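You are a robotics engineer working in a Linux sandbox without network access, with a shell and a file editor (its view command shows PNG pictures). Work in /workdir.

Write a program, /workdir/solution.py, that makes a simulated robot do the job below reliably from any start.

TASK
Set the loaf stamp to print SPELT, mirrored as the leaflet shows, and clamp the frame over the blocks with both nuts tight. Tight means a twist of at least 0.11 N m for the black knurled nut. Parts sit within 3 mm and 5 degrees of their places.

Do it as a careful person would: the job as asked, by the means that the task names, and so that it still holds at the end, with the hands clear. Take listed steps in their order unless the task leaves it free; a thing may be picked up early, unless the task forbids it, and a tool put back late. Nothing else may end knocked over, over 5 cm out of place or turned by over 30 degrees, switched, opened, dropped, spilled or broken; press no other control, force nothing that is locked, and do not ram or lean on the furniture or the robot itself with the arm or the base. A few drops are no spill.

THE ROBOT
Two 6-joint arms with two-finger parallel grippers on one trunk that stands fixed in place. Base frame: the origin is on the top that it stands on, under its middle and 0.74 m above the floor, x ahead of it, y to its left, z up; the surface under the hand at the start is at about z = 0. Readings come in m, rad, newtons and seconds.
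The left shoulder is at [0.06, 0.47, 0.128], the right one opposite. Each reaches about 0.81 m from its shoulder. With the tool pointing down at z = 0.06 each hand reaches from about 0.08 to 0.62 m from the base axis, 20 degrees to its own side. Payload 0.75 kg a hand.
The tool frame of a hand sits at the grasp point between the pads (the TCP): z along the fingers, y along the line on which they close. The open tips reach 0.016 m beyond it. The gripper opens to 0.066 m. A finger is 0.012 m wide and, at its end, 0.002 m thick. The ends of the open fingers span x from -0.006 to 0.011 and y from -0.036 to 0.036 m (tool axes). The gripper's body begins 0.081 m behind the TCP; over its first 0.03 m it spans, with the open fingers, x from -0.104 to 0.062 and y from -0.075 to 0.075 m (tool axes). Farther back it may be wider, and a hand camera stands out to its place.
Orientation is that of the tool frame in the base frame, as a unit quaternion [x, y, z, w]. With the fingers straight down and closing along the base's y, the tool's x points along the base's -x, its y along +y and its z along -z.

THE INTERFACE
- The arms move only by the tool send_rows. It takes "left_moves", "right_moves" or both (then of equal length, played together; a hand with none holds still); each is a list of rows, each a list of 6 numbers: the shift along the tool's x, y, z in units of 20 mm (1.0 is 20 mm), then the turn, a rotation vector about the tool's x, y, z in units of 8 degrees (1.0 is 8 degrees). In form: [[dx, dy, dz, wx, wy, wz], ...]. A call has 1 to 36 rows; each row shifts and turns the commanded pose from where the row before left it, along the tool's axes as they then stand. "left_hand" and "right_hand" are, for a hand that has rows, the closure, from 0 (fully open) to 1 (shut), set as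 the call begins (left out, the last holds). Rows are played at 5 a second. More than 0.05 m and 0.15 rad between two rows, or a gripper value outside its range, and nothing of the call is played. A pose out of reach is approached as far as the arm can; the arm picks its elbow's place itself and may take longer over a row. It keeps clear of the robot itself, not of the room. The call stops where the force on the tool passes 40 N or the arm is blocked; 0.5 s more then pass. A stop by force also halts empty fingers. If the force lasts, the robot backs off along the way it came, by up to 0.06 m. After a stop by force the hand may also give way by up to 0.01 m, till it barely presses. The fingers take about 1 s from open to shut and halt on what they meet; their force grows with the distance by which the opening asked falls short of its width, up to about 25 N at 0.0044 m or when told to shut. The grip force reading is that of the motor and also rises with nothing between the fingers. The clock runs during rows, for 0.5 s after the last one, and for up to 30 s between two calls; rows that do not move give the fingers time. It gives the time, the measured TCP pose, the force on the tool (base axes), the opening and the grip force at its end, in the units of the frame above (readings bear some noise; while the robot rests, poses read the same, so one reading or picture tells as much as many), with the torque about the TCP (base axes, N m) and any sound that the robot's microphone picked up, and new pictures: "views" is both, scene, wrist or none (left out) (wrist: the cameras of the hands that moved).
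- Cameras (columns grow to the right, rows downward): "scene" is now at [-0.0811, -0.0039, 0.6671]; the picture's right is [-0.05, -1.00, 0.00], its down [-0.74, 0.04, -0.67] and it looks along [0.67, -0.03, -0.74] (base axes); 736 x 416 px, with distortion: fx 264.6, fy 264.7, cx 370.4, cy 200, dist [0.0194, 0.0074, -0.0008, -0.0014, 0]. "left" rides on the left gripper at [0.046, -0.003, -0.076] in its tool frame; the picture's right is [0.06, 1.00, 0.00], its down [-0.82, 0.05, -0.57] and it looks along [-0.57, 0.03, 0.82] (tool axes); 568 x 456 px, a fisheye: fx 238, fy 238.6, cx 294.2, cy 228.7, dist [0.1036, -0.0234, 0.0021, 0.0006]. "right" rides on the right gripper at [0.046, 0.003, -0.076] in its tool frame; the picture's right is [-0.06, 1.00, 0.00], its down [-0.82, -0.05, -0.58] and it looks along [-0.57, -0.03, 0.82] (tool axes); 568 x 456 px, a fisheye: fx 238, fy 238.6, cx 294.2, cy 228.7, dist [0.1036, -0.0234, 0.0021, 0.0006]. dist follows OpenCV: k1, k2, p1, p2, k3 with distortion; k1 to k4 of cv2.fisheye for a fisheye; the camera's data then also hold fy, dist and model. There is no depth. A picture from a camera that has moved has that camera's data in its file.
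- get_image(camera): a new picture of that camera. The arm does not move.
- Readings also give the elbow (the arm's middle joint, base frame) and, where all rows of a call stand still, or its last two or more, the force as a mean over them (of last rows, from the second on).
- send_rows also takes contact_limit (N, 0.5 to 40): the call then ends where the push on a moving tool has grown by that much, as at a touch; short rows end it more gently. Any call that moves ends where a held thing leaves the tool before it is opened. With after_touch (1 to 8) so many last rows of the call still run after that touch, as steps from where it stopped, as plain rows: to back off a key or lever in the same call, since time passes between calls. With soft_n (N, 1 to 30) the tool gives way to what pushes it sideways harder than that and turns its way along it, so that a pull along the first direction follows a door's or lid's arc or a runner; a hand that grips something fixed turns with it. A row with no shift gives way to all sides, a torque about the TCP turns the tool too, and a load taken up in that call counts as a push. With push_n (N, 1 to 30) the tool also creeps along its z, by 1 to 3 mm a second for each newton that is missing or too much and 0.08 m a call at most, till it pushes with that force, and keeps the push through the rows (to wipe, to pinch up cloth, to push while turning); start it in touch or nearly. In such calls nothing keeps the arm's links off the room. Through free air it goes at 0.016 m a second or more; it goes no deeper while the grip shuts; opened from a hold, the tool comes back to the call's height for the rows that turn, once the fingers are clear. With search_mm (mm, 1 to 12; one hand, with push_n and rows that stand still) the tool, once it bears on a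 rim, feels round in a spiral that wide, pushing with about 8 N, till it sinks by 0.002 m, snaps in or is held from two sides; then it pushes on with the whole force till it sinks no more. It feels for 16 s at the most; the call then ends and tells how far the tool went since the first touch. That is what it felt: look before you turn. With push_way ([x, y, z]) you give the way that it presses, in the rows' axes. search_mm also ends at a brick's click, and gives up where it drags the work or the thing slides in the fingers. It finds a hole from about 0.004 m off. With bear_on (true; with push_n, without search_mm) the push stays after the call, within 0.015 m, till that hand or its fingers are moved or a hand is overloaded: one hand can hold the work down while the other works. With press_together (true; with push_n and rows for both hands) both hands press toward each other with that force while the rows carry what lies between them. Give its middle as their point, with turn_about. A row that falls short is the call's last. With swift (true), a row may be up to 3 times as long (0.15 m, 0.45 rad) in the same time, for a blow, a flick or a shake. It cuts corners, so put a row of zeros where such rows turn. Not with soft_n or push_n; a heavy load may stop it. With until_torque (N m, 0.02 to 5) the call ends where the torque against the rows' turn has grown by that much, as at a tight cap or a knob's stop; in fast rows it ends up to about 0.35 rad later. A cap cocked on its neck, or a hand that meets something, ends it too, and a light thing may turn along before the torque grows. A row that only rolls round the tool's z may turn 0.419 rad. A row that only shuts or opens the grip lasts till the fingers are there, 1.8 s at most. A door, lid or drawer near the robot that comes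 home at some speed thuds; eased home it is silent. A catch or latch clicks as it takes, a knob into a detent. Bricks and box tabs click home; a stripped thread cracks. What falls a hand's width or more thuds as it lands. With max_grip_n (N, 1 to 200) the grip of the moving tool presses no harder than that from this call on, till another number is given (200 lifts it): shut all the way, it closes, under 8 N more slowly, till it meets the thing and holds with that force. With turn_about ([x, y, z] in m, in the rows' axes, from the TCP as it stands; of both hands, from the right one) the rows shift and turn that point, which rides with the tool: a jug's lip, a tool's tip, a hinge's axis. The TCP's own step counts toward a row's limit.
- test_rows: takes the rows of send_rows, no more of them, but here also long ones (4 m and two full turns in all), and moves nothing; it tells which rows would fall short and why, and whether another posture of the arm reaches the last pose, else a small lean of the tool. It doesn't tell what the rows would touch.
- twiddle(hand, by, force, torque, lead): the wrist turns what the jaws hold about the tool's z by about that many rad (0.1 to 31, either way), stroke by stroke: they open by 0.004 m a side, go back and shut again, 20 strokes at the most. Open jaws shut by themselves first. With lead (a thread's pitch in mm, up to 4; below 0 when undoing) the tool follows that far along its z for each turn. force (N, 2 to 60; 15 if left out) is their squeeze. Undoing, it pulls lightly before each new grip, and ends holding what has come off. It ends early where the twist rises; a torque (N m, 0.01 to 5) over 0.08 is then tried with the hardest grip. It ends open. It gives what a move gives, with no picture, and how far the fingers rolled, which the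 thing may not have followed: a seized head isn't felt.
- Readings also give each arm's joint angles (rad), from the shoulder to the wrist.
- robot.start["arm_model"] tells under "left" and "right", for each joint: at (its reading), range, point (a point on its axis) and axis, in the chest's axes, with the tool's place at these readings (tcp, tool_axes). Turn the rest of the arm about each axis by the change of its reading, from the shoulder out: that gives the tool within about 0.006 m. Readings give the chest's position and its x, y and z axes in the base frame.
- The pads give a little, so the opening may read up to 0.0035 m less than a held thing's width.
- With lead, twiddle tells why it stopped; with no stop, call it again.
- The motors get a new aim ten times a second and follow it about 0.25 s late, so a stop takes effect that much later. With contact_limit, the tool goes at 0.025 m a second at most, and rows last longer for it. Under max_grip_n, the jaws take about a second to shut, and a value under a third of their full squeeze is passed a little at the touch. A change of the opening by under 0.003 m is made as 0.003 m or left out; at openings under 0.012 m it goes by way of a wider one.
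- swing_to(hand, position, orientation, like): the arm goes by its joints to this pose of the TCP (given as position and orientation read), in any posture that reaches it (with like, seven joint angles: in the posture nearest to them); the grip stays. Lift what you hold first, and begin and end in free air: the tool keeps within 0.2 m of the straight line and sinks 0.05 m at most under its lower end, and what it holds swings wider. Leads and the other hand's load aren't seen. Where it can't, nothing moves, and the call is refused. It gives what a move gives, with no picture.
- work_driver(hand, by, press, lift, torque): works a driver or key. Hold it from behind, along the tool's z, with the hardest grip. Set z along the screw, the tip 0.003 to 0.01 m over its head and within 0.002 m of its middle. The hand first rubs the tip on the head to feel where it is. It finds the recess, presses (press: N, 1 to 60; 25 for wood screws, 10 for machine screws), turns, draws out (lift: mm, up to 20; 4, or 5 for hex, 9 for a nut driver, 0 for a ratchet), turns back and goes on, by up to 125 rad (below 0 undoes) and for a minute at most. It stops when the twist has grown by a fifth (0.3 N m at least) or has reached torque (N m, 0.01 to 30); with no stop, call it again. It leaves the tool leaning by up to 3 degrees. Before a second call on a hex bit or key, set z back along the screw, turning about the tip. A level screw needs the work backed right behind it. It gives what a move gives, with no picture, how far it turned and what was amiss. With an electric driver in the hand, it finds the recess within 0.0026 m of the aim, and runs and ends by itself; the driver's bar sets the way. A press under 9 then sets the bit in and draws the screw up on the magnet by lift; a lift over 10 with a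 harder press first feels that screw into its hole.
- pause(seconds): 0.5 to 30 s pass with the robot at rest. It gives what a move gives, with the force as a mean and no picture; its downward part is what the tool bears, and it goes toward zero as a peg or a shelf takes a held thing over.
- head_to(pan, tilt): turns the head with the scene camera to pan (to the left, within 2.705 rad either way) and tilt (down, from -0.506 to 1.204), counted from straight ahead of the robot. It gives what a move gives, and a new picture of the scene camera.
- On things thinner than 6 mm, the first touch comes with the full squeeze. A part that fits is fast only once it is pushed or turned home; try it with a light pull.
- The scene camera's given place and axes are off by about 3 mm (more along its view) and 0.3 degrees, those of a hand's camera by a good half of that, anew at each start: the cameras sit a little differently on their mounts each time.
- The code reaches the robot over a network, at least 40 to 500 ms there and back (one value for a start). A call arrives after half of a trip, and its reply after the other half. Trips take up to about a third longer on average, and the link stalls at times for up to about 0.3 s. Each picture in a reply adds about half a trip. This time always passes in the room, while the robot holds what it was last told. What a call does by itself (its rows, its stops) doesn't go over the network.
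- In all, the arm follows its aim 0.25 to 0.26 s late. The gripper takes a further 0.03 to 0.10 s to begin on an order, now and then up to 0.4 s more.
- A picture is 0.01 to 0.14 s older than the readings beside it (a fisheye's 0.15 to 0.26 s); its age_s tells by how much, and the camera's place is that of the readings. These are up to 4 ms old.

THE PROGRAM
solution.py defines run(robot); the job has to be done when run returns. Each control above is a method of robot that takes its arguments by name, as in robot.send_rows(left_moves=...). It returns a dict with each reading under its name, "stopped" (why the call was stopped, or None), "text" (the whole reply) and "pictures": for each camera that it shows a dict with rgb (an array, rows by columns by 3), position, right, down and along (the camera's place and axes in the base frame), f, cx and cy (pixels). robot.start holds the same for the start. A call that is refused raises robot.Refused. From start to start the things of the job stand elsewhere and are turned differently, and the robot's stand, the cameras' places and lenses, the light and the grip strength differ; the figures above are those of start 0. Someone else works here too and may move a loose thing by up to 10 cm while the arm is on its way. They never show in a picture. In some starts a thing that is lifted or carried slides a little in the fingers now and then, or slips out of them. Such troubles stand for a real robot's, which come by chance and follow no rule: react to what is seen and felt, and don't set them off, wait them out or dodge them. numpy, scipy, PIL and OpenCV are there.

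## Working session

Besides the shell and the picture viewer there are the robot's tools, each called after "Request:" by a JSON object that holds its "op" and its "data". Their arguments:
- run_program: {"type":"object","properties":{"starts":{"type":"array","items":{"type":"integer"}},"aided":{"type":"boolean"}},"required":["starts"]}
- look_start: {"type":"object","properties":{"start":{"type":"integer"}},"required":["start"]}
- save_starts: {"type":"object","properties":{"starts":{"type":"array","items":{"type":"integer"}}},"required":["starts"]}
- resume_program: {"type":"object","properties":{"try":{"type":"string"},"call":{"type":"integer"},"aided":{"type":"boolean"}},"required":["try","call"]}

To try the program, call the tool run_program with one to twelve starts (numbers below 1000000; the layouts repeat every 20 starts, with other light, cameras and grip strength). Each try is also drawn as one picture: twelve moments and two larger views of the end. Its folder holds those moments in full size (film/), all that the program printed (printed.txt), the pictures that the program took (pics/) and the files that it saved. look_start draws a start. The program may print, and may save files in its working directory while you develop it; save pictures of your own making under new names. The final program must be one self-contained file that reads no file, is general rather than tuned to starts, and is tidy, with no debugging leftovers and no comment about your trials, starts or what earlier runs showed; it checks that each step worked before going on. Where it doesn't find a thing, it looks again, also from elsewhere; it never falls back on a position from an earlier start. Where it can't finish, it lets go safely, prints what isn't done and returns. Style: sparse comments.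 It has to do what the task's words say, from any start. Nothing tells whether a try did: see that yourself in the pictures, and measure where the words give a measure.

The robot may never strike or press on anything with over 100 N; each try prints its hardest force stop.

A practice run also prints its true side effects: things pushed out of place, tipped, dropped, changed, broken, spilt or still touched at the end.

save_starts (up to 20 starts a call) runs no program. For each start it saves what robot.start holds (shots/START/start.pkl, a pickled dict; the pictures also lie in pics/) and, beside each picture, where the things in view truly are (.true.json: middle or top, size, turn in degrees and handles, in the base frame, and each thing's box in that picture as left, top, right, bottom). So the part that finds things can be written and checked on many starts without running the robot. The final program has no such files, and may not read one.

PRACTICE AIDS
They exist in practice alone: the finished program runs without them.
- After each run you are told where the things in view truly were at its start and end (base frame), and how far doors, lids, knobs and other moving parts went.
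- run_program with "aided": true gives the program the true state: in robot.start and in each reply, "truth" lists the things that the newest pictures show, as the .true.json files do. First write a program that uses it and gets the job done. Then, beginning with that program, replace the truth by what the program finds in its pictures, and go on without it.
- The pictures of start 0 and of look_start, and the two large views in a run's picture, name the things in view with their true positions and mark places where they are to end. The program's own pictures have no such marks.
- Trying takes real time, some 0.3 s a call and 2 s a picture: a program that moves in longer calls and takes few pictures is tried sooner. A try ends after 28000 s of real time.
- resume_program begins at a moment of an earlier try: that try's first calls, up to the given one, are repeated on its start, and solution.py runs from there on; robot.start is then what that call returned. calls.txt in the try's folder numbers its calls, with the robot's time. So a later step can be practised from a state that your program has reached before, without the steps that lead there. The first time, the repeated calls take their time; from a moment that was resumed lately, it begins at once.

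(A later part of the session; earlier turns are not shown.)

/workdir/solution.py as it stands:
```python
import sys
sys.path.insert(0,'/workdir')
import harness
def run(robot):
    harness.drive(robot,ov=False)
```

Request:
{"op": "run_program", "data": {"starts": [100,101,102,103,104,105,106,107,108,109,110,111], "aided": true}}

```text
start 100: the program ran to its end; ended at 1164 s after 387 calls; force stops 0; side effects: none; picture: runs/047_start100/film.png
truly, at the start (base frame, m): walnut stamp stock middle [0.365, 0.07, 0.038], turned -90.0 degrees; letter-p block middle [0.324, 0.268, 0.031], turned 93.0 degrees; wheat-ear block middle [0.557, 0.279, 0.025], turned 88.0 degrees; letter-t block middle [0.524, 0.333, 0.03], turned 144.0 degrees; letter-l block middle [0.31, -0.13, 0.03], turned -88.0 degrees; wheat-ear block middle [0.31, -0.195, 0.031], turned 88.0 degrees; letter-s block middle [0.422, -0.228, 0.031], turned 9.0 degrees; letter-e block middle [0.444, 0.222, 0.03], turned 93.0 degrees; keeper frame middle [0.504, 0.057, 0.016], turned -91.0 degrees; black knurled nut middle [0.344, -0.273, 0.019], turned -132.0 degrees; black knurled nut middle [0.449, -0.152, 0.019], turned 109.0 degrees; loaf stamp board middle [0.37, 0.07, 0.006], turned -90.0 degrees; letter-y block middle [0.39, -0.13, 0.031], turned -94.0 degrees; letter-o block middle [0.31, 0.335, 0.031], turned -93.0 degrees; loaf stamp leaflet middle [0.645, -0.17, 0.133], turned -90.0 degrees
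truly, at the end (base frame, m): walnut stamp stock middle [0.366, 0.072, 0.038], turned -90.0 degrees; letter-p block middle [0.366, 0.044, 0.053], turned -90.0 degrees; wheat-ear block middle [0.365, 0.156, 0.053], turned -90.0 degrees; letter-t block middle [0.366, 0.128, 0.052], turned -90.0 degrees; letter-l block middle [0.366, 0.1, 0.052], turned -90.0 degrees; wheat-ear block middle [0.366, -0.012, 0.053], turned -90.0 degrees; letter-s block middle [0.366, 0.016, 0.053], turned 90.0 degrees; letter-e block middle [0.366, 0.072, 0.052], turned -90.0 degrees; keeper frame middle [0.366, 0.072, 0.048], turned -90.0 degrees; black knurled nut middle [0.365, 0.188, 0.058], turned -153.0 degrees; black knurled nut middle [0.366, -0.044, 0.058], turned 90.0 degrees; letter-o block middle [0.31, 0.335, 0.031], turned -93.0 degrees; letter-y block middle [0.39, -0.13, 0.031], turned -94.0 degrees; loaf stamp board middle [0.37, 0.07, 0.006], turned -90.0 degrees; napkin middle [0.548, -0.566, 0.026], its own corners [[0.475, -0.494, 0.001], [0.531, -0.618, 0.001], [0.5, -0.659, 0.01], [0.69, -0.5, 0.003]], 23% lying open; dark trug handle middle [0.425, 0.69, 0.008], turned -90.0 degrees
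The stamp is set and clamped.
calls 387 t 1164.1 cpu 78 10:30 9:73 8:84 7:97 6:113 5:122 4:143 3:158 2:174 1:280 0:386

start 101: the program ran to its end; ended at 1124 s after 374 calls; force stops 0; side effects: none; picture: runs/047_start101/film.png
truly, at the start (base frame, m): walnut stamp stock middle [0.365, 0.07, 0.038], turned -90.0 degrees; letter-p block middle [0.329, 0.276, 0.031], turned 24.0 degrees; wheat-ear block middle [0.445, 0.24, 0.031], turned -41.0 degrees; letter-t block middle [0.539, 0.273, 0.03], turned 81.0 degrees; letter-l block middle [0.326, -0.14, 0.03], turned -66.0 degrees; wheat-ear block middle [0.319, -0.239, 0.031], turned -97.0 degrees; letter-s block middle [0.432, -0.238, 0.031], turned -38.0 degrees; letter-e block middle [0.381, 0.387, 0.03], turned 3.0 degrees; keeper frame middle [0.478, 0.071, 0.016], turned 92.0 degrees; black knurled nut middle [0.475, -0.142, 0.019], turned -90.0 degrees; black knurled nut middle [0.487, -0.096, 0.019], turned -172.0 degrees; letter-y block middle [0.39, -0.13, 0.031], turned -94.0 degrees; loaf stamp board middle [0.37, 0.07, 0.006], turned -90.0 degrees; letter-o block middle [0.31, 0.335, 0.031], turned -93.0 degrees; loaf stamp leaflet middle [0.645, -0.17, 0.133], turned -90.0 degrees
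truly, at the end (base frame, m): walnut stamp stock middle [0.365, 0.07, 0.038], turned -91.0 degrees; letter-p block middle [0.365, 0.042, 0.053], turned -91.0 degrees; wheat-ear block middle [0.366, 0.153, 0.053], turned -91.0 degrees; letter-t block middle [0.366, 0.125, 0.052], turned -91.0 degrees; letter-l block middle [0.366, 0.097, 0.052], turned -91.0 degrees; wheat-ear block middle [0.364, -0.014, 0.053], turned -91.0 degrees; letter-s block middle [0.365, 0.014, 0.053], turned -91.0 degrees; letter-e block middle [0.366, 0.069, 0.052], turned -91.0 degrees; keeper frame middle [0.366, 0.069, 0.048], turned 89.0 degrees; black knurled nut middle [0.367, 0.186, 0.058], turned -110.0 degrees; black knurled nut middle [0.364, -0.046, 0.058], turned 154.0 degrees; letter-o block middle [0.31, 0.335, 0.031], turned -93.0 degrees; letter-y block middle [0.39, -0.13, 0.031], turned -94.0 degrees; loaf stamp board middle [0.37, 0.07, 0.006], turned -90.0 degrees; napkin middle [0.548, -0.566, 0.026], its own corners [[0.475, -0.494, 0.001], [0.531, -0.618, 0.001], [0.5, -0.659, 0.01], [0.69, -0.5, 0.003]], 23% lying open; dark trug handle middle [0.425, 0.69, 0.008], turned -90.0 degrees
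the nut is not where it was
the nut is not where it was
the right arm stopped: stopped in row 1 (right hand): the held thing left the tool; the commanded pose is now the measured one
the nut slipped from the fingers
The stamp is set and clamped.
calls 374 t 1124.4 cpu 64 10:30 9:45 8:59 7:74 6:89 5:98 4:119 3:130 2:146 1:270 0:373

start 102: the program ran to its end; ended at 1099 s after 338 calls; force stops 0; side effects: none; picture: runs/047_start102/film.png
truly, at the start (base frame, m): walnut stamp stock middle [0.365, 0.07, 0.038], turned -90.0 degrees; letter-p block middle [0.31, 0.27, 0.031], turned -90.0 degrees; wheat-ear block middle [0.516, 0.365, 0.031], turned -67.0 degrees; letter-t block middle [0.442, 0.352, 0.03], turned -73.0 degrees; letter-l block middle [0.31, -0.13, 0.03], turned -88.0 degrees; wheat-ear block middle [0.309, -0.284, 0.031], turned 131.0 degrees; letter-s block middle [0.402, -0.256, 0.031], turned 96.0 degrees; letter-e block middle [0.353, 0.414, 0.03], turned 174.0 degrees; keeper frame middle [0.479, 0.092, 0.016], turned -103.0 degrees; black knurled nut middle [0.439, -0.079, 0.019], turned 12.0 degrees; black knurled nut middle [0.417, -0.191, 0.019], turned 134.0 degrees; letter-y block middle [0.39, -0.13, 0.031], turned -94.0 degrees; loaf stamp board middle [0.37, 0.07, 0.006], turned -90.0 degrees; letter-o block middle [0.31, 0.335, 0.031], turned -93.0 degrees; loaf stamp leaflet middle [0.645, -0.17, 0.133], turned -90.0 degrees
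truly, at the end (base frame, m): walnut stamp stock middle [0.365, 0.071, 0.038], turned -91.0 degrees; letter-p block middle [0.365, 0.043, 0.053], turned -91.0 degrees; wheat-ear block middle [0.366, 0.155, 0.053], turned -91.0 degrees; letter-t block middle [0.366, 0.127, 0.052], turned -91.0 degrees; letter-l block middle [0.366, 0.099, 0.052], turned -91.0 degrees; wheat-ear block middle [0.364, -0.012, 0.053], turned -91.0 degrees; letter-s block middle [0.364, 0.015, 0.053], turned 89.0 degrees; letter-e block middle [0.365, 0.071, 0.052], turned -91.0 degrees; keeper frame middle [0.365, 0.071, 0.048], turned -90.0 degrees; black knurled nut middle [0.364, -0.045, 0.058], turned -34.0 degrees; black knurled nut middle [0.367, 0.187, 0.058], turned 116.0 degrees; letter-o block middle [0.31, 0.335, 0.031], turned -93.0 degrees; letter-y block middle [0.39, -0.13, 0.031], turned -94.0 degrees; loaf stamp board middle [0.37, 0.07, 0.006], turned -90.0 degrees; napkin middle [0.548, -0.566, 0.026], its own corners [[0.475, -0.494, 0.001], [0.531, -0.617, 0.001], [0.5, -0.658, 0.01], [0.69, -0.5, 0.003]], 23% lying open; dark trug handle middle [0.425, 0.69, 0.008], turned -90.0 degrees
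The stamp is set and clamped.
calls 338 t 1099.0 cpu 56 10:28 9:39 8:52 7:64 6:77 5:90 4:114 3:124 2:138 1:236 0:337

start 103: the program ran to its end; ended at 1099 s after 344 calls; force stops 0; side effects: none; picture: runs/047_start103/film.png
truly, at the start (base frame, m): walnut stamp stock middle [0.365, 0.07, 0.038], turned -90.0 degrees; letter-p block middle [0.31, 0.27, 0.031], turned -90.0 degrees; wheat-ear block middle [0.398, 0.241, 0.031], turned 85.0 degrees; letter-t block middle [0.404, 0.363, 0.03], turned 76.0 degrees; letter-l block middle [0.31, -0.13, 0.03], turned -88.0 degrees; wheat-ear block middle [0.318, -0.242, 0.031], turned 170.0 degrees; letter-s block middle [0.418, -0.295, 0.031], turned -25.0 degrees; letter-e block middle [0.441, 0.315, 0.03], turned 83.0 degrees; keeper frame middle [0.49, 0.136, 0.016], turned 96.0 degrees; black knurled nut middle [0.363, -0.185, 0.019], turned 114.0 degrees; black knurled nut middle [0.518, -0.273, 0.019], turned -9.0 degrees; letter-y block middle [0.39, -0.13, 0.031], turned -94.0 degrees; loaf stamp board middle [0.37, 0.07, 0.006], turned -90.0 degrees; letter-o block middle [0.31, 0.335, 0.031], turned -93.0 degrees; loaf stamp leaflet middle [0.645, -0.17, 0.133], turned -90.0 degrees
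truly, at the end (base frame, m): walnut stamp stock middle [0.365, 0.071, 0.038], turned -90.0 degrees; letter-p block middle [0.366, 0.043, 0.053], turned -91.0 degrees; wheat-ear block middle [0.366, 0.155, 0.053], turned -90.0 degrees; letter-t block middle [0.366, 0.127, 0.052], turned -90.0 degrees; letter-l block middle [0.366, 0.099, 0.052], turned -90.0 degrees; wheat-ear block middle [0.365, -0.012, 0.053], turned -90.0 degrees; letter-s block middle [0.365, 0.015, 0.053], turned -90.0 degrees; letter-e block middle [0.366, 0.071, 0.052], turned -90.0 degrees; keeper frame middle [0.365, 0.072, 0.048], turned 90.0 degrees; black knurled nut middle [0.365, -0.045, 0.058], turned 99.0 degrees; black knurled nut middle [0.366, 0.187, 0.058], turned -121.0 degrees; letter-o block middle [0.31, 0.335, 0.031], turned -93.0 degrees; letter-y block middle [0.39, -0.13, 0.031], turned -94.0 degrees; loaf stamp board middle [0.37, 0.07, 0.006], turned -90.0 degrees; napkin middle [0.548, -0.566, 0.026], its own corners [[0.475, -0.494, 0.001], [0.531, -0.618, 0.001], [0.5, -0.659, 0.01], [0.69, -0.5, 0.003]], 23% lying open; dark trug handle middle [0.425, 0.69, 0.008], turned -90.0 degrees
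the fingers missed the nut
the nut is not where it was
The stamp is set and clamped.
calls 344 t 1099.1 cpu 59 10:28 9:39 8:53 7:66 6:79 5:89 4:110 3:122 2:138 1:247 0:343

start 104: the program ran to its end; ended at 1053 s after 347 calls; force stops 0; side effects: none; picture: runs/047_start104/film.png
truly, at the start (base frame, m): walnut stamp stock middle [0.365, 0.07, 0.038], turned -90.0 degrees; letter-p block middle [0.31, 0.27, 0.031], turned -90.0 degrees; wheat-ear block middle [0.493, 0.353, 0.031], turned -4.0 degrees; letter-t block middle [0.377, 0.369, 0.03], turned -97.0 degrees; letter-l block middle [0.326, -0.201, 0.03], turned 178.0 degrees; wheat-ear block middle [0.308, -0.258, 0.031], turned 105.0 degrees; letter-s block middle [0.418, -0.177, 0.031], turned -67.0 degrees; letter-e block middle [0.381, 0.249, 0.03], turned -78.0 degrees; keeper frame middle [0.485, 0.04, 0.016], turned -90.0 degrees; black knurled nut middle [0.395, -0.288, 0.019], turned -7.0 degrees; black knurled nut middle [0.454, -0.227, 0.019], turned 170.0 degrees; letter-y block middle [0.39, -0.13, 0.031], turned -94.0 degrees; loaf stamp board middle [0.37, 0.07, 0.006], turned -90.0 degrees; letter-o block middle [0.31, 0.335, 0.031], turned -93.0 degrees; loaf stamp leaflet middle [0.647, -0.153, 0.133], turned -90.0 degrees
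truly, at the end (base frame, m): walnut stamp stock middle [0.366, 0.071, 0.038], turned -90.0 degrees; letter-p block middle [0.366, 0.043, 0.053], turned -90.0 degrees; wheat-ear block middle [0.366, 0.154, 0.053], turned -90.0 degrees; letter-t block middle [0.367, 0.126, 0.052], turned -90.0 degrees; letter-l block middle [0.367, 0.098, 0.052], turned -90.0 degrees; wheat-ear block middle [0.366, -0.013, 0.053], turned -90.0 degrees; letter-s block middle [0.366, 0.015, 0.053], turned -90.0 degrees; letter-e block middle [0.366, 0.07, 0.052], turned -90.0 degrees; keeper frame middle [0.367, 0.072, 0.048], turned -90.0 degrees; black knurled nut middle [0.366, 0.187, 0.058], turned -25.0 degrees; black knurled nut middle [0.366, -0.045, 0.058], turned 154.0 degrees; letter-o block middle [0.31, 0.335, 0.031], turned -93.0 degrees; letter-y block middle [0.39, -0.13, 0.031], turned -94.0 degrees; loaf stamp board middle [0.37, 0.07, 0.006], turned -90.0 degrees; napkin middle [0.548, -0.566, 0.026], its own corners [[0.475, -0.494, 0.001], [0.531, -0.617, 0.001], [0.5, -0.658, 0.01], [0.69, -0.5, 0.003]], 23% lying open; dark trug handle middle [0.425, 0.69, 0.008], turned -90.0 degrees
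the block is not where it was
The stamp is set and clamped.
calls 347 t 1053.1 cpu 54 10:30 9:44 8:58 7:68 6:83 5:98 4:121 3:133 2:154 1:245 0:346

start 105: the program ran to its end; ended at 1209 s after 377 calls; force stops 0; side effects: none; picture: runs/047_start105/film.png
truly, at the start (base frame, m): walnut stamp stock middle [0.365, 0.17, 0.038], turned -90.0 degrees; letter-p block middle [0.31, 0.37, 0.031], turned -90.0 degrees; wheat-ear block middle [0.528, 0.308, 0.031], turned -90.0 degrees; letter-t block middle [0.429, 0.442, 0.03], turned 162.0 degrees; letter-l block middle [0.31, -0.03, 0.03], turned -88.0 degrees; wheat-ear block middle [0.324, -0.084, 0.031], turned -8.0 degrees; letter-s block middle [0.354, -0.186, 0.031], turned -105.0 degrees; letter-e block middle [0.431, 0.382, 0.03], turned -146.0 degrees; keeper frame middle [0.485, 0.14, 0.016], turned -90.0 degrees; black knurled nut middle [0.469, -0.202, 0.019], turned -16.0 degrees; black knurled nut middle [0.5, -0.108, 0.019], turned -90.0 degrees; letter-y block middle [0.39, -0.03, 0.031], turned -94.0 degrees; loaf stamp board middle [0.37, 0.17, 0.006], turned -90.0 degrees; letter-o block middle [0.31, 0.435, 0.031], turned -93.0 degrees; loaf stamp leaflet middle [0.649, -0.045, 0.133], turned -90.0 degrees
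truly, at the end (base frame, m): walnut stamp stock middle [0.365, 0.171, 0.038], turned -91.0 degrees; letter-p block middle [0.364, 0.143, 0.053], turned -91.0 degrees; wheat-ear block middle [0.365, 0.254, 0.053], turned -91.0 degrees; letter-t block middle [0.365, 0.227, 0.052], turned -91.0 degrees; letter-l block middle [0.365, 0.199, 0.052], turned -91.0 degrees; wheat-ear block middle [0.363, 0.087, 0.053], turned -91.0 degrees; letter-s block middle [0.364, 0.114, 0.053], turned -91.0 degrees; letter-e block middle [0.365, 0.171, 0.052], turned -91.0 degrees; keeper frame middle [0.365, 0.172, 0.048], turned -91.0 degrees; black knurled nut middle [0.366, 0.287, 0.058], turned -66.0 degrees; black knurled nut middle [0.363, 0.055, 0.058], turned -106.0 degrees; letter-o block middle [0.31, 0.435, 0.031], turned -93.0 degrees; loaf stamp board middle [0.37, 0.17, 0.006], turned -90.0 degrees; napkin middle [0.548, -0.466, 0.026], its own corners [[0.475, -0.394, 0.001], [0.531, -0.517, 0.001], [0.5, -0.558, 0.01], [0.69, -0.4, 0.003]], 23% lying open; letter-y block middle [0.39, -0.03, 0.031], turned -94.0 degrees
The stamp is set and clamped.
calls 377 t 1208.4 cpu 65 10:28 9:43 8:70 7:93 6:105 5:116 4:127 3:143 2:159 1:265 0:376

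start 106: the program ran to its end; ended at 1075 s after 359 calls; force stops 0; side effects: none; picture: runs/047_start106/film.png
truly, at the start (base frame, m): walnut stamp stock middle [0.365, 0.07, 0.038], turned -90.0 degrees; letter-p block middle [0.31, 0.27, 0.031], turned -90.0 degrees; wheat-ear block middle [0.474, 0.215, 0.031], turned 45.0 degrees; letter-t block middle [0.523, 0.341, 0.03], turned -166.0 degrees; letter-l block middle [0.31, -0.13, 0.03], turned -88.0 degrees; wheat-ear block middle [0.323, -0.261, 0.031], turned -143.0 degrees; letter-s block middle [0.368, -0.204, 0.031], turned -132.0 degrees; letter-e block middle [0.527, 0.219, 0.03], turned 177.0 degrees; keeper frame middle [0.485, 0.04, 0.016], turned -90.0 degrees; black knurled nut middle [0.411, -0.299, 0.019], turned -116.0 degrees; black knurled nut middle [0.508, -0.173, 0.019], turned 171.0 degrees; letter-y block middle [0.39, -0.13, 0.031], turned -94.0 degrees; loaf stamp board middle [0.37, 0.07, 0.006], turned -90.0 degrees; letter-o block middle [0.31, 0.335, 0.031], turned -93.0 degrees; loaf stamp leaflet middle [0.645, -0.17, 0.133], turned -90.0 degrees
truly, at the end (base frame, m): walnut stamp stock middle [0.365, 0.072, 0.038], turned -90.0 degrees; letter-p block middle [0.365, 0.044, 0.053], turned -90.0 degrees; wheat-ear block middle [0.366, 0.155, 0.053], turned -90.0 degrees; letter-t block middle [0.366, 0.127, 0.052], turned -90.0 degrees; letter-l block middle [0.366, 0.1, 0.052], turned -90.0 degrees; wheat-ear block middle [0.365, -0.012, 0.053], turned -90.0 degrees; letter-s block middle [0.365, 0.016, 0.053], turned -90.0 degrees; letter-e block middle [0.366, 0.072, 0.052], turned -90.0 degrees; keeper frame middle [0.366, 0.073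, 0.048], turned -90.0 degrees; black knurled nut middle [0.366, 0.188, 0.058], turned -122.0 degrees; black knurled nut middle [0.364, -0.044, 0.058], turned 154.0 degrees; letter-o block middle [0.31, 0.335, 0.031], turned -93.0 degrees; letter-y block middle [0.39, -0.13, 0.031], turned -94.0 degrees; loaf stamp board middle [0.37, 0.07, 0.006], turned -90.0 degrees; napkin middle [0.548, -0.566, 0.026], its own corners [[0.475, -0.494, 0.001], [0.531, -0.618, 0.001], [0.5, -0.659, 0.01], [0.69, -0.5, 0.003]], 23% lying open; dark trug handle middle [0.425, 0.69, 0.008], turned -90.0 degrees
The stamp is set and clamped.
calls 359 t 1075.3 cpu 58 10:30 9:43 8:57 7:71 6:85 5:98 4:120 3:131 2:150 1:257 0:358

start 107: the program ran to its end; ended at 1102 s after 341 calls; force stops 0; side effects: none; picture: runs/047_start107/film.png
truly, at the start (base frame, m): walnut stamp stock middle [0.365, 0.07, 0.038], turned -90.0 degrees; letter-p block middle [0.31, 0.27, 0.031], turned -90.0 degrees; wheat-ear block middle [0.435, 0.246, 0.031], turned -168.0 degrees; letter-t block middle [0.509, 0.287, 0.03], turned 122.0 degrees; letter-l block middle [0.31, -0.13, 0.03], turned -88.0 degrees; wheat-ear block middle [0.329, -0.198, 0.031], turned -169.0 degrees; letter-s block middle [0.443, -0.189, 0.031], turned -27.0 degrees; letter-e block middle [0.483, 0.381, 0.03], turned -140.0 degrees; keeper frame middle [0.485, 0.04, 0.016], turned -90.0 degrees; black knurled nut middle [0.385, -0.277, 0.019], turned 148.0 degrees; black knurled nut middle [0.44, -0.292, 0.019], turned 97.0 degrees; letter-y block middle [0.39, -0.13, 0.031], turned -94.0 degrees; loaf stamp board middle [0.37, 0.07, 0.006], turned -90.0 degrees; letter-o block middle [0.31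, 0.335, 0.031], turned -93.0 degrees; loaf stamp leaflet middle [0.648, -0.171, 0.133], turned -90.0 degrees
truly, at the end (base frame, m): walnut stamp stock middle [0.367, 0.069, 0.038], turned -90.0 degrees; letter-p block middle [0.367, 0.041, 0.053], turned -90.0 degrees; wheat-ear block middle [0.368, 0.153, 0.053], turned -90.0 degrees; letter-t block middle [0.368, 0.125, 0.052], turned -90.0 degrees; letter-l block middle [0.368, 0.097, 0.052], turned -90.0 degrees; wheat-ear block middle [0.367, -0.015, 0.053], turned -90.0 degrees; letter-s block middle [0.367, 0.013, 0.053], turned -90.0 degrees; letter-e block middle [0.367, 0.069, 0.052], turned -90.0 degrees; keeper frame middle [0.368, 0.069, 0.048], turned -90.0 degrees; black knurled nut middle [0.366, -0.047, 0.058], turned 130.0 degrees; black knurled nut middle [0.368, 0.185, 0.058], turned 83.0 degrees; letter-o block middle [0.31, 0.335, 0.031], turned -93.0 degrees; letter-y block middle [0.39, -0.13, 0.031], turned -94.0 degrees; loaf stamp board middle [0.37, 0.07, 0.006], turned -90.0 degrees; napkin middle [0.548, -0.566, 0.026], its own corners [[0.475, -0.494, 0.001], [0.531, -0.617, 0.001], [0.5, -0.658, 0.01], [0.69, -0.5, 0.003]], 23% lying open; dark trug handle middle [0.425, 0.69, 0.008], turned -90.0 degrees
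The stamp is set and clamped.
calls 341 t 1102.0 cpu 56 10:30 9:42 8:56 7:67 6:84 5:95 4:120 3:133 2:150 1:241 0:340

start 108: the program ran to its end; ended at 1113 s after 353 calls; force stops 0; side effects: none; picture: runs/047_start108/film.png
truly, at the start (base frame, m): walnut stamp stock middle [0.365, 0.12, 0.038], turned -90.0 degrees; letter-p block middle [0.322, 0.296, 0.031], turned 78.0 degrees; wheat-ear block middle [0.511, 0.344, 0.031], turned -21.0 degrees; letter-t block middle [0.448, 0.303, 0.03], turned 118.0 degrees; letter-l block middle [0.31, -0.08, 0.03], turned -88.0 degrees; wheat-ear block middle [0.322, -0.234, 0.031], turned 132.0 degrees; letter-s block middle [0.492, -0.194, 0.031], turned 44.0 degrees; letter-e block middle [0.382, 0.442, 0.03], turned -114.0 degrees; keeper frame middle [0.478, 0.129, 0.016], turned 84.0 degrees; black knurled nut middle [0.497, -0.089, 0.019], turned -176.0 degrees; black knurled nut middle [0.402, -0.226, 0.019], turned 73.0 degrees; letter-y block middle [0.39, -0.08, 0.031], turned -94.0 degrees; loaf stamp board middle [0.37, 0.12, 0.006], turned -90.0 degrees; letter-o block middle [0.31, 0.385, 0.031], turned -93.0 degrees; loaf stamp leaflet middle [0.646, -0.108, 0.133], turned -90.0 degrees
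truly, at the end (base frame, m): walnut stamp stock middle [0.365, 0.121, 0.038], turned -90.0 degrees; letter-p block middle [0.366, 0.093, 0.053], turned -90.0 degrees; wheat-ear block middle [0.366, 0.204, 0.053], turned -90.0 degrees; letter-t block middle [0.366, 0.177, 0.052], turned -90.0 degrees; letter-l block middle [0.366, 0.149, 0.052], turned -91.0 degrees; wheat-ear block middle [0.365, 0.037, 0.053], turned -90.0 degrees; letter-s block middle [0.365, 0.065, 0.053], turned 90.0 degrees; letter-e block middle [0.366, 0.121, 0.052], turned -90.0 degrees; keeper frame middle [0.366, 0.121, 0.048], turned 89.0 degrees; black knurled nut middle [0.365, 0.005, 0.058], turned 149.0 degrees; black knurled nut middle [0.366, 0.237, 0.058], turned 57.0 degrees; letter-o block middle [0.31, 0.385, 0.031], turned -93.0 degrees; loaf stamp board middle [0.37, 0.12, 0.006], turned -90.0 degrees; napkin middle [0.548, -0.516, 0.026], its own corners [[0.475, -0.444, 0.001], [0.531, -0.568, 0.001], [0.5, -0.609, 0.01], [0.69, -0.45, 0.003]], 23% lying open; letter-y block middle [0.39, -0.08, 0.031], turned -94.0 degrees; dark trug handle middle [0.425, 0.74, 0.008], turned -90.0 degrees
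The stamp is set and clamped.
calls 353 t 1112.9 cpu 52 10:28 9:40 8:55 7:68 6:83 5:94 4:106 3:123 2:137 1:253 0:352

start 109: the program ran to its end; ended at 1119 s after 384 calls; force stops 0; side effects: none; picture: runs/047_start109/film.png
truly, at the start (base frame, m): walnut stamp stock middle [0.365, 0.07, 0.038], turned -90.0 degrees; letter-p block middle [0.31, 0.27, 0.031], turned -90.0 degrees; wheat-ear block middle [0.434, 0.254, 0.031], turned 155.0 degrees; letter-t block middle [0.524, 0.261, 0.03], turned 21.0 degrees; letter-l block middle [0.31, -0.13, 0.03], turned -88.0 degrees; wheat-ear block middle [0.313, -0.286, 0.031], turned -164.0 degrees; letter-s block middle [0.359, -0.262, 0.031], turned -168.0 degrees; letter-e block middle [0.38, 0.393, 0.03], turned -17.0 degrees; keeper frame middle [0.485, 0.04, 0.016], turned -90.0 degrees; black knurled nut middle [0.403, -0.184, 0.019], turned -55.0 degrees; black knurled nut middle [0.514, -0.229, 0.019], turned 148.0 degrees; loaf stamp board middle [0.37, 0.07, 0.006], turned -90.0 degrees; letter-y block middle [0.39, -0.13, 0.031], turned -94.0 degrees; letter-o block middle [0.31, 0.335, 0.031], turned -93.0 degrees; loaf stamp leaflet middle [0.645, -0.17, 0.133], turned -90.0 degrees
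truly, at the end (base frame, m): walnut stamp stock middle [0.365, 0.071, 0.038], turned -90.0 degrees; letter-p block middle [0.366, 0.043, 0.053], turned -90.0 degrees; wheat-ear block middle [0.365, 0.154, 0.053], turned -90.0 degrees; letter-t block middle [0.365, 0.127, 0.052], turned -89.0 degrees; letter-l block middle [0.365, 0.099, 0.052], turned -90.0 degrees; wheat-ear block middle [0.366, -0.013, 0.053], turned -90.0 degrees; letter-s block middle [0.366, 0.015, 0.053], turned -90.0 degrees; letter-e block middle [0.366, 0.071, 0.052], turned -90.0 degrees; keeper frame middle [0.365, 0.071, 0.048], turned -90.0 degrees; black knurled nut middle [0.366, -0.045, 0.058], turned -73.0 degrees; black knurled nut middle [0.365, 0.187, 0.058], turned 39.0 degrees; letter-o block middle [0.31, 0.335, 0.031], turned -93.0 degrees; letter-y block middle [0.39, -0.13, 0.031], turned -94.0 degrees; loaf stamp board middle [0.37, 0.07, 0.006], turned -90.0 degrees; napkin middle [0.548, -0.566, 0.026], its own corners [[0.475, -0.494, 0.001], [0.531, -0.617, 0.001], [0.5, -0.658, 0.01], [0.69, -0.5, 0.003]], 23% lying open; dark trug handle middle [0.425, 0.69, 0.008], turned -90.0 degrees
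The stamp is set and clamped.
calls 384 t 1119.4 cpu 55 10:30 9:44 8:55 7:70 6:95 5:107 4:134 3:158 2:178 1:272 0:383

start 110: the program ran to its end; ended at 1142 s after 375 calls; force stops 0; side effects: none; picture: runs/047_start110/film.png
truly, at the start (base frame, m): walnut stamp stock middle [0.366, 0.061, 0.038], turned -90.0 degrees; letter-p block middle [0.31, 0.27, 0.031], turned -90.0 degrees; wheat-ear block middle [0.536, 0.296, 0.031], turned -95.0 degrees; letter-t block middle [0.447, 0.338, 0.03], turned 173.0 degrees; letter-l block middle [0.31, -0.13, 0.03], turned -88.0 degrees; wheat-ear block middle [0.31, -0.195, 0.031], turned 88.0 degrees; letter-s block middle [0.474, -0.23, 0.031], turned -175.0 degrees; letter-e block middle [0.498, 0.204, 0.03], turned 73.0 degrees; keeper frame middle [0.485, 0.04, 0.016], turned -90.0 degrees; black knurled nut middle [0.493, -0.294, 0.019], turned 129.0 degrees; black knurled nut middle [0.423, -0.239, 0.019], turned -67.0 degrees; loaf stamp board middle [0.37, 0.07, 0.006], turned -90.0 degrees; letter-y block middle [0.39, -0.13, 0.031], turned -94.0 degrees; letter-o block middle [0.31, 0.335, 0.031], turned -93.0 degrees; loaf stamp leaflet middle [0.645, -0.17, 0.133], turned -90.0 degrees
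truly, at the end (base frame, m): walnut stamp stock middle [0.367, 0.061, 0.038], turned -91.0 degrees; letter-p block middle [0.367, 0.034, 0.053], turned -91.0 degrees; wheat-ear block middle [0.368, 0.145, 0.053], turned -91.0 degrees; letter-t block middle [0.368, 0.117, 0.052], turned -91.0 degrees; letter-l block middle [0.368, 0.089, 0.052], turned -91.0 degrees; wheat-ear block middle [0.366, -0.022, 0.053], turned -91.0 degrees; letter-s block middle [0.366, 0.006, 0.053], turned -91.0 degrees; letter-e block middle [0.367, 0.061, 0.052], turned -91.0 degrees; keeper frame middle [0.367, 0.061, 0.048], turned -91.0 degrees; black knurled nut middle [0.369, 0.177, 0.058], turned 118.0 degrees; black knurled nut middle [0.365, -0.055, 0.058], turned -98.0 degrees; letter-o block middle [0.31, 0.335, 0.031], turned -93.0 degrees; letter-y block middle [0.39, -0.13, 0.031], turned -94.0 degrees; loaf stamp board middle [0.37, 0.07, 0.006], turned -90.0 degrees; napkin middle [0.548, -0.566, 0.026], its own corners [[0.475, -0.494, 0.001], [0.531, -0.617, 0.001], [0.5, -0.658, 0.01], [0.69, -0.5, 0.003]], 23% lying open; dark trug handle middle [0.425, 0.69, 0.008], turned -90.0 degrees
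the block is not where it was
The stamp is set and clamped.
calls 375 t 1142.0 cpu 65 10:30 9:45 8:58 7:74 6:97 5:114 4:142 3:156 2:177 1:275 0:374

start 111: the program ran to its end; ended at 1473 s after 421 calls; force stops 0; side effects: none; picture: runs/047_start111/film.png
truly, at the start (base frame, m): walnut stamp stock middle [0.365, 0.07, 0.038], turned -90.0 degrees; letter-p block middle [0.31, 0.27, 0.031], turned -90.0 degrees; wheat-ear block middle [0.379, 0.397, 0.031], turned 178.0 degrees; letter-t block middle [0.58, 0.231, 0.017], turned -98.0 degrees; letter-l block middle [0.327, -0.284, 0.03], turned 39.0 degrees; wheat-ear block middle [0.325, -0.113, 0.031], turned 39.0 degrees; letter-s block middle [0.362, -0.168, 0.031], turned 90.0 degrees; letter-e block middle [0.464, 0.388, 0.03], turned -46.0 degrees; keeper frame middle [0.485, 0.04, 0.016], turned -90.0 degrees; black knurled nut middle [0.47, -0.271, 0.019], turned 93.0 degrees; black knurled nut middle [0.441, -0.196, 0.019], turned -11.0 degrees; letter-y block middle [0.39, -0.13, 0.031], turned -94.0 degrees; loaf stamp board middle [0.37, 0.07, 0.006], turned -90.0 degrees; letter-o block middle [0.31, 0.335, 0.031], turned -93.0 degrees; loaf stamp leaflet middle [0.645, -0.17, 0.133], turned -90.0 degrees
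truly, at the end (base frame, m): walnut stamp stock middle [0.366, 0.07, 0.038], turned -91.0 degrees; letter-p block middle [0.366, 0.043, 0.053], turned -91.0 degrees; wheat-ear block middle [0.365, -0.013, 0.053], turned -91.0 degrees; letter-t block middle [0.367, 0.126, 0.052], turned -91.0 degrees; letter-l block middle [0.367, 0.098, 0.052], turned -91.0 degrees; wheat-ear block middle [0.367, 0.154, 0.053], turned -91.0 degrees; letter-s block middle [0.366, 0.015, 0.053], turned 89.0 degrees; letter-e block middle [0.366, 0.07, 0.052], turned -91.0 degrees; keeper frame middle [0.367, 0.07, 0.048], turned -91.0 degrees; black knurled nut middle [0.368, 0.186, 0.058], turned 74.0 degrees; black knurled nut middle [0.365, -0.045, 0.058], turned -32.0 degrees; letter-o block middle [0.31, 0.335, 0.031], turned -93.0 degrees; letter-y block middle [0.39, -0.13, 0.031], turned -94.0 degrees; loaf stamp board middle [0.37, 0.07, 0.006], turned -90.0 degrees; napkin middle [0.548, -0.566, 0.026], its own corners [[0.475, -0.494, 0.001], [0.531, -0.618, 0.001], [0.5, -0.659, 0.01], [0.69, -0.5, 0.003]], 23% lying open; dark trug handle middle [0.425, 0.69, 0.008], turned -90.0 degrees
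the block is not where it was
The stamp is set and clamped.
calls 421 t 1472.3 cpu 94 10:30 9:58 8:79 7:93 6:107 5:119 4:140 3:195 2:212 1:314 0:420
```

```bash
cd /workdir && ls && wc -l good_v3.py solution.py && python3 lint.py good_v3.py; ls runs | tail -5; cat final.sh; cat devmode.sh
```

```text
__pycache__
att.py
bias.py
bk.py
bk2.py
build.sh
cal.pkl
cal3.py
calstat.py
caltest.py
ch2.py
ch3.py
chroma.py
core.py
dev.py
dev_solution.py
devmode.sh
droptest.py
e1.py
ed.py
ex.py
exall.sh
exz.py
faulty.py
faulty2.py
final.sh
fing.py
fr.py
gains.py
geo.py
gl.py
good_v1.py
good_v2.py
good_v3.py
harness.py
hid.pkl
hov.py
lf.py
lint.py
mont.py
mv.py
nb.py
nb2.py
nutpics.py
ov.py
pics
pl.py
plot.py
replay
res.sh
rr.py
runs
sc.py
settlestat.py
shots
show.sh
slips.py
solution.py
sp.py
src
src_v1
src_v2a
src_v2b
src_v2c
src_v2d
src_v2e
src_v3
st.py
start0
t1.py
t2.py
t3.py
t4.py
t5.py
t6.py
v1.py
vis0.py
 1719 good_v3.py
    5 solution.py
 1724 total
unused local board_edges {'fine', 'eye'}
unused local frame_edges {'eye'}
unused local nut_edges {'fine'}
spacing 477
False 1720
047_start107
047_start108
047_start109
047_start110
047_start111
#!/bin/sh
# builds the self-contained solution.py
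cd /workdir; ./build.sh; grep -v '#dbg$' core.py > solution.py; python3 -m pyflakes solution.py 2>/dev/null; python3 -c "import solution"; wc -l solution.py
#!/bin/sh
cd /workdir; ./build.sh; printf "import sys\nsys.path.insert(0,'/workdir')\nimport harness\ndef run(robot):\n    harness.drive(robot,ov=${1:-False})\n" > solution.py
```

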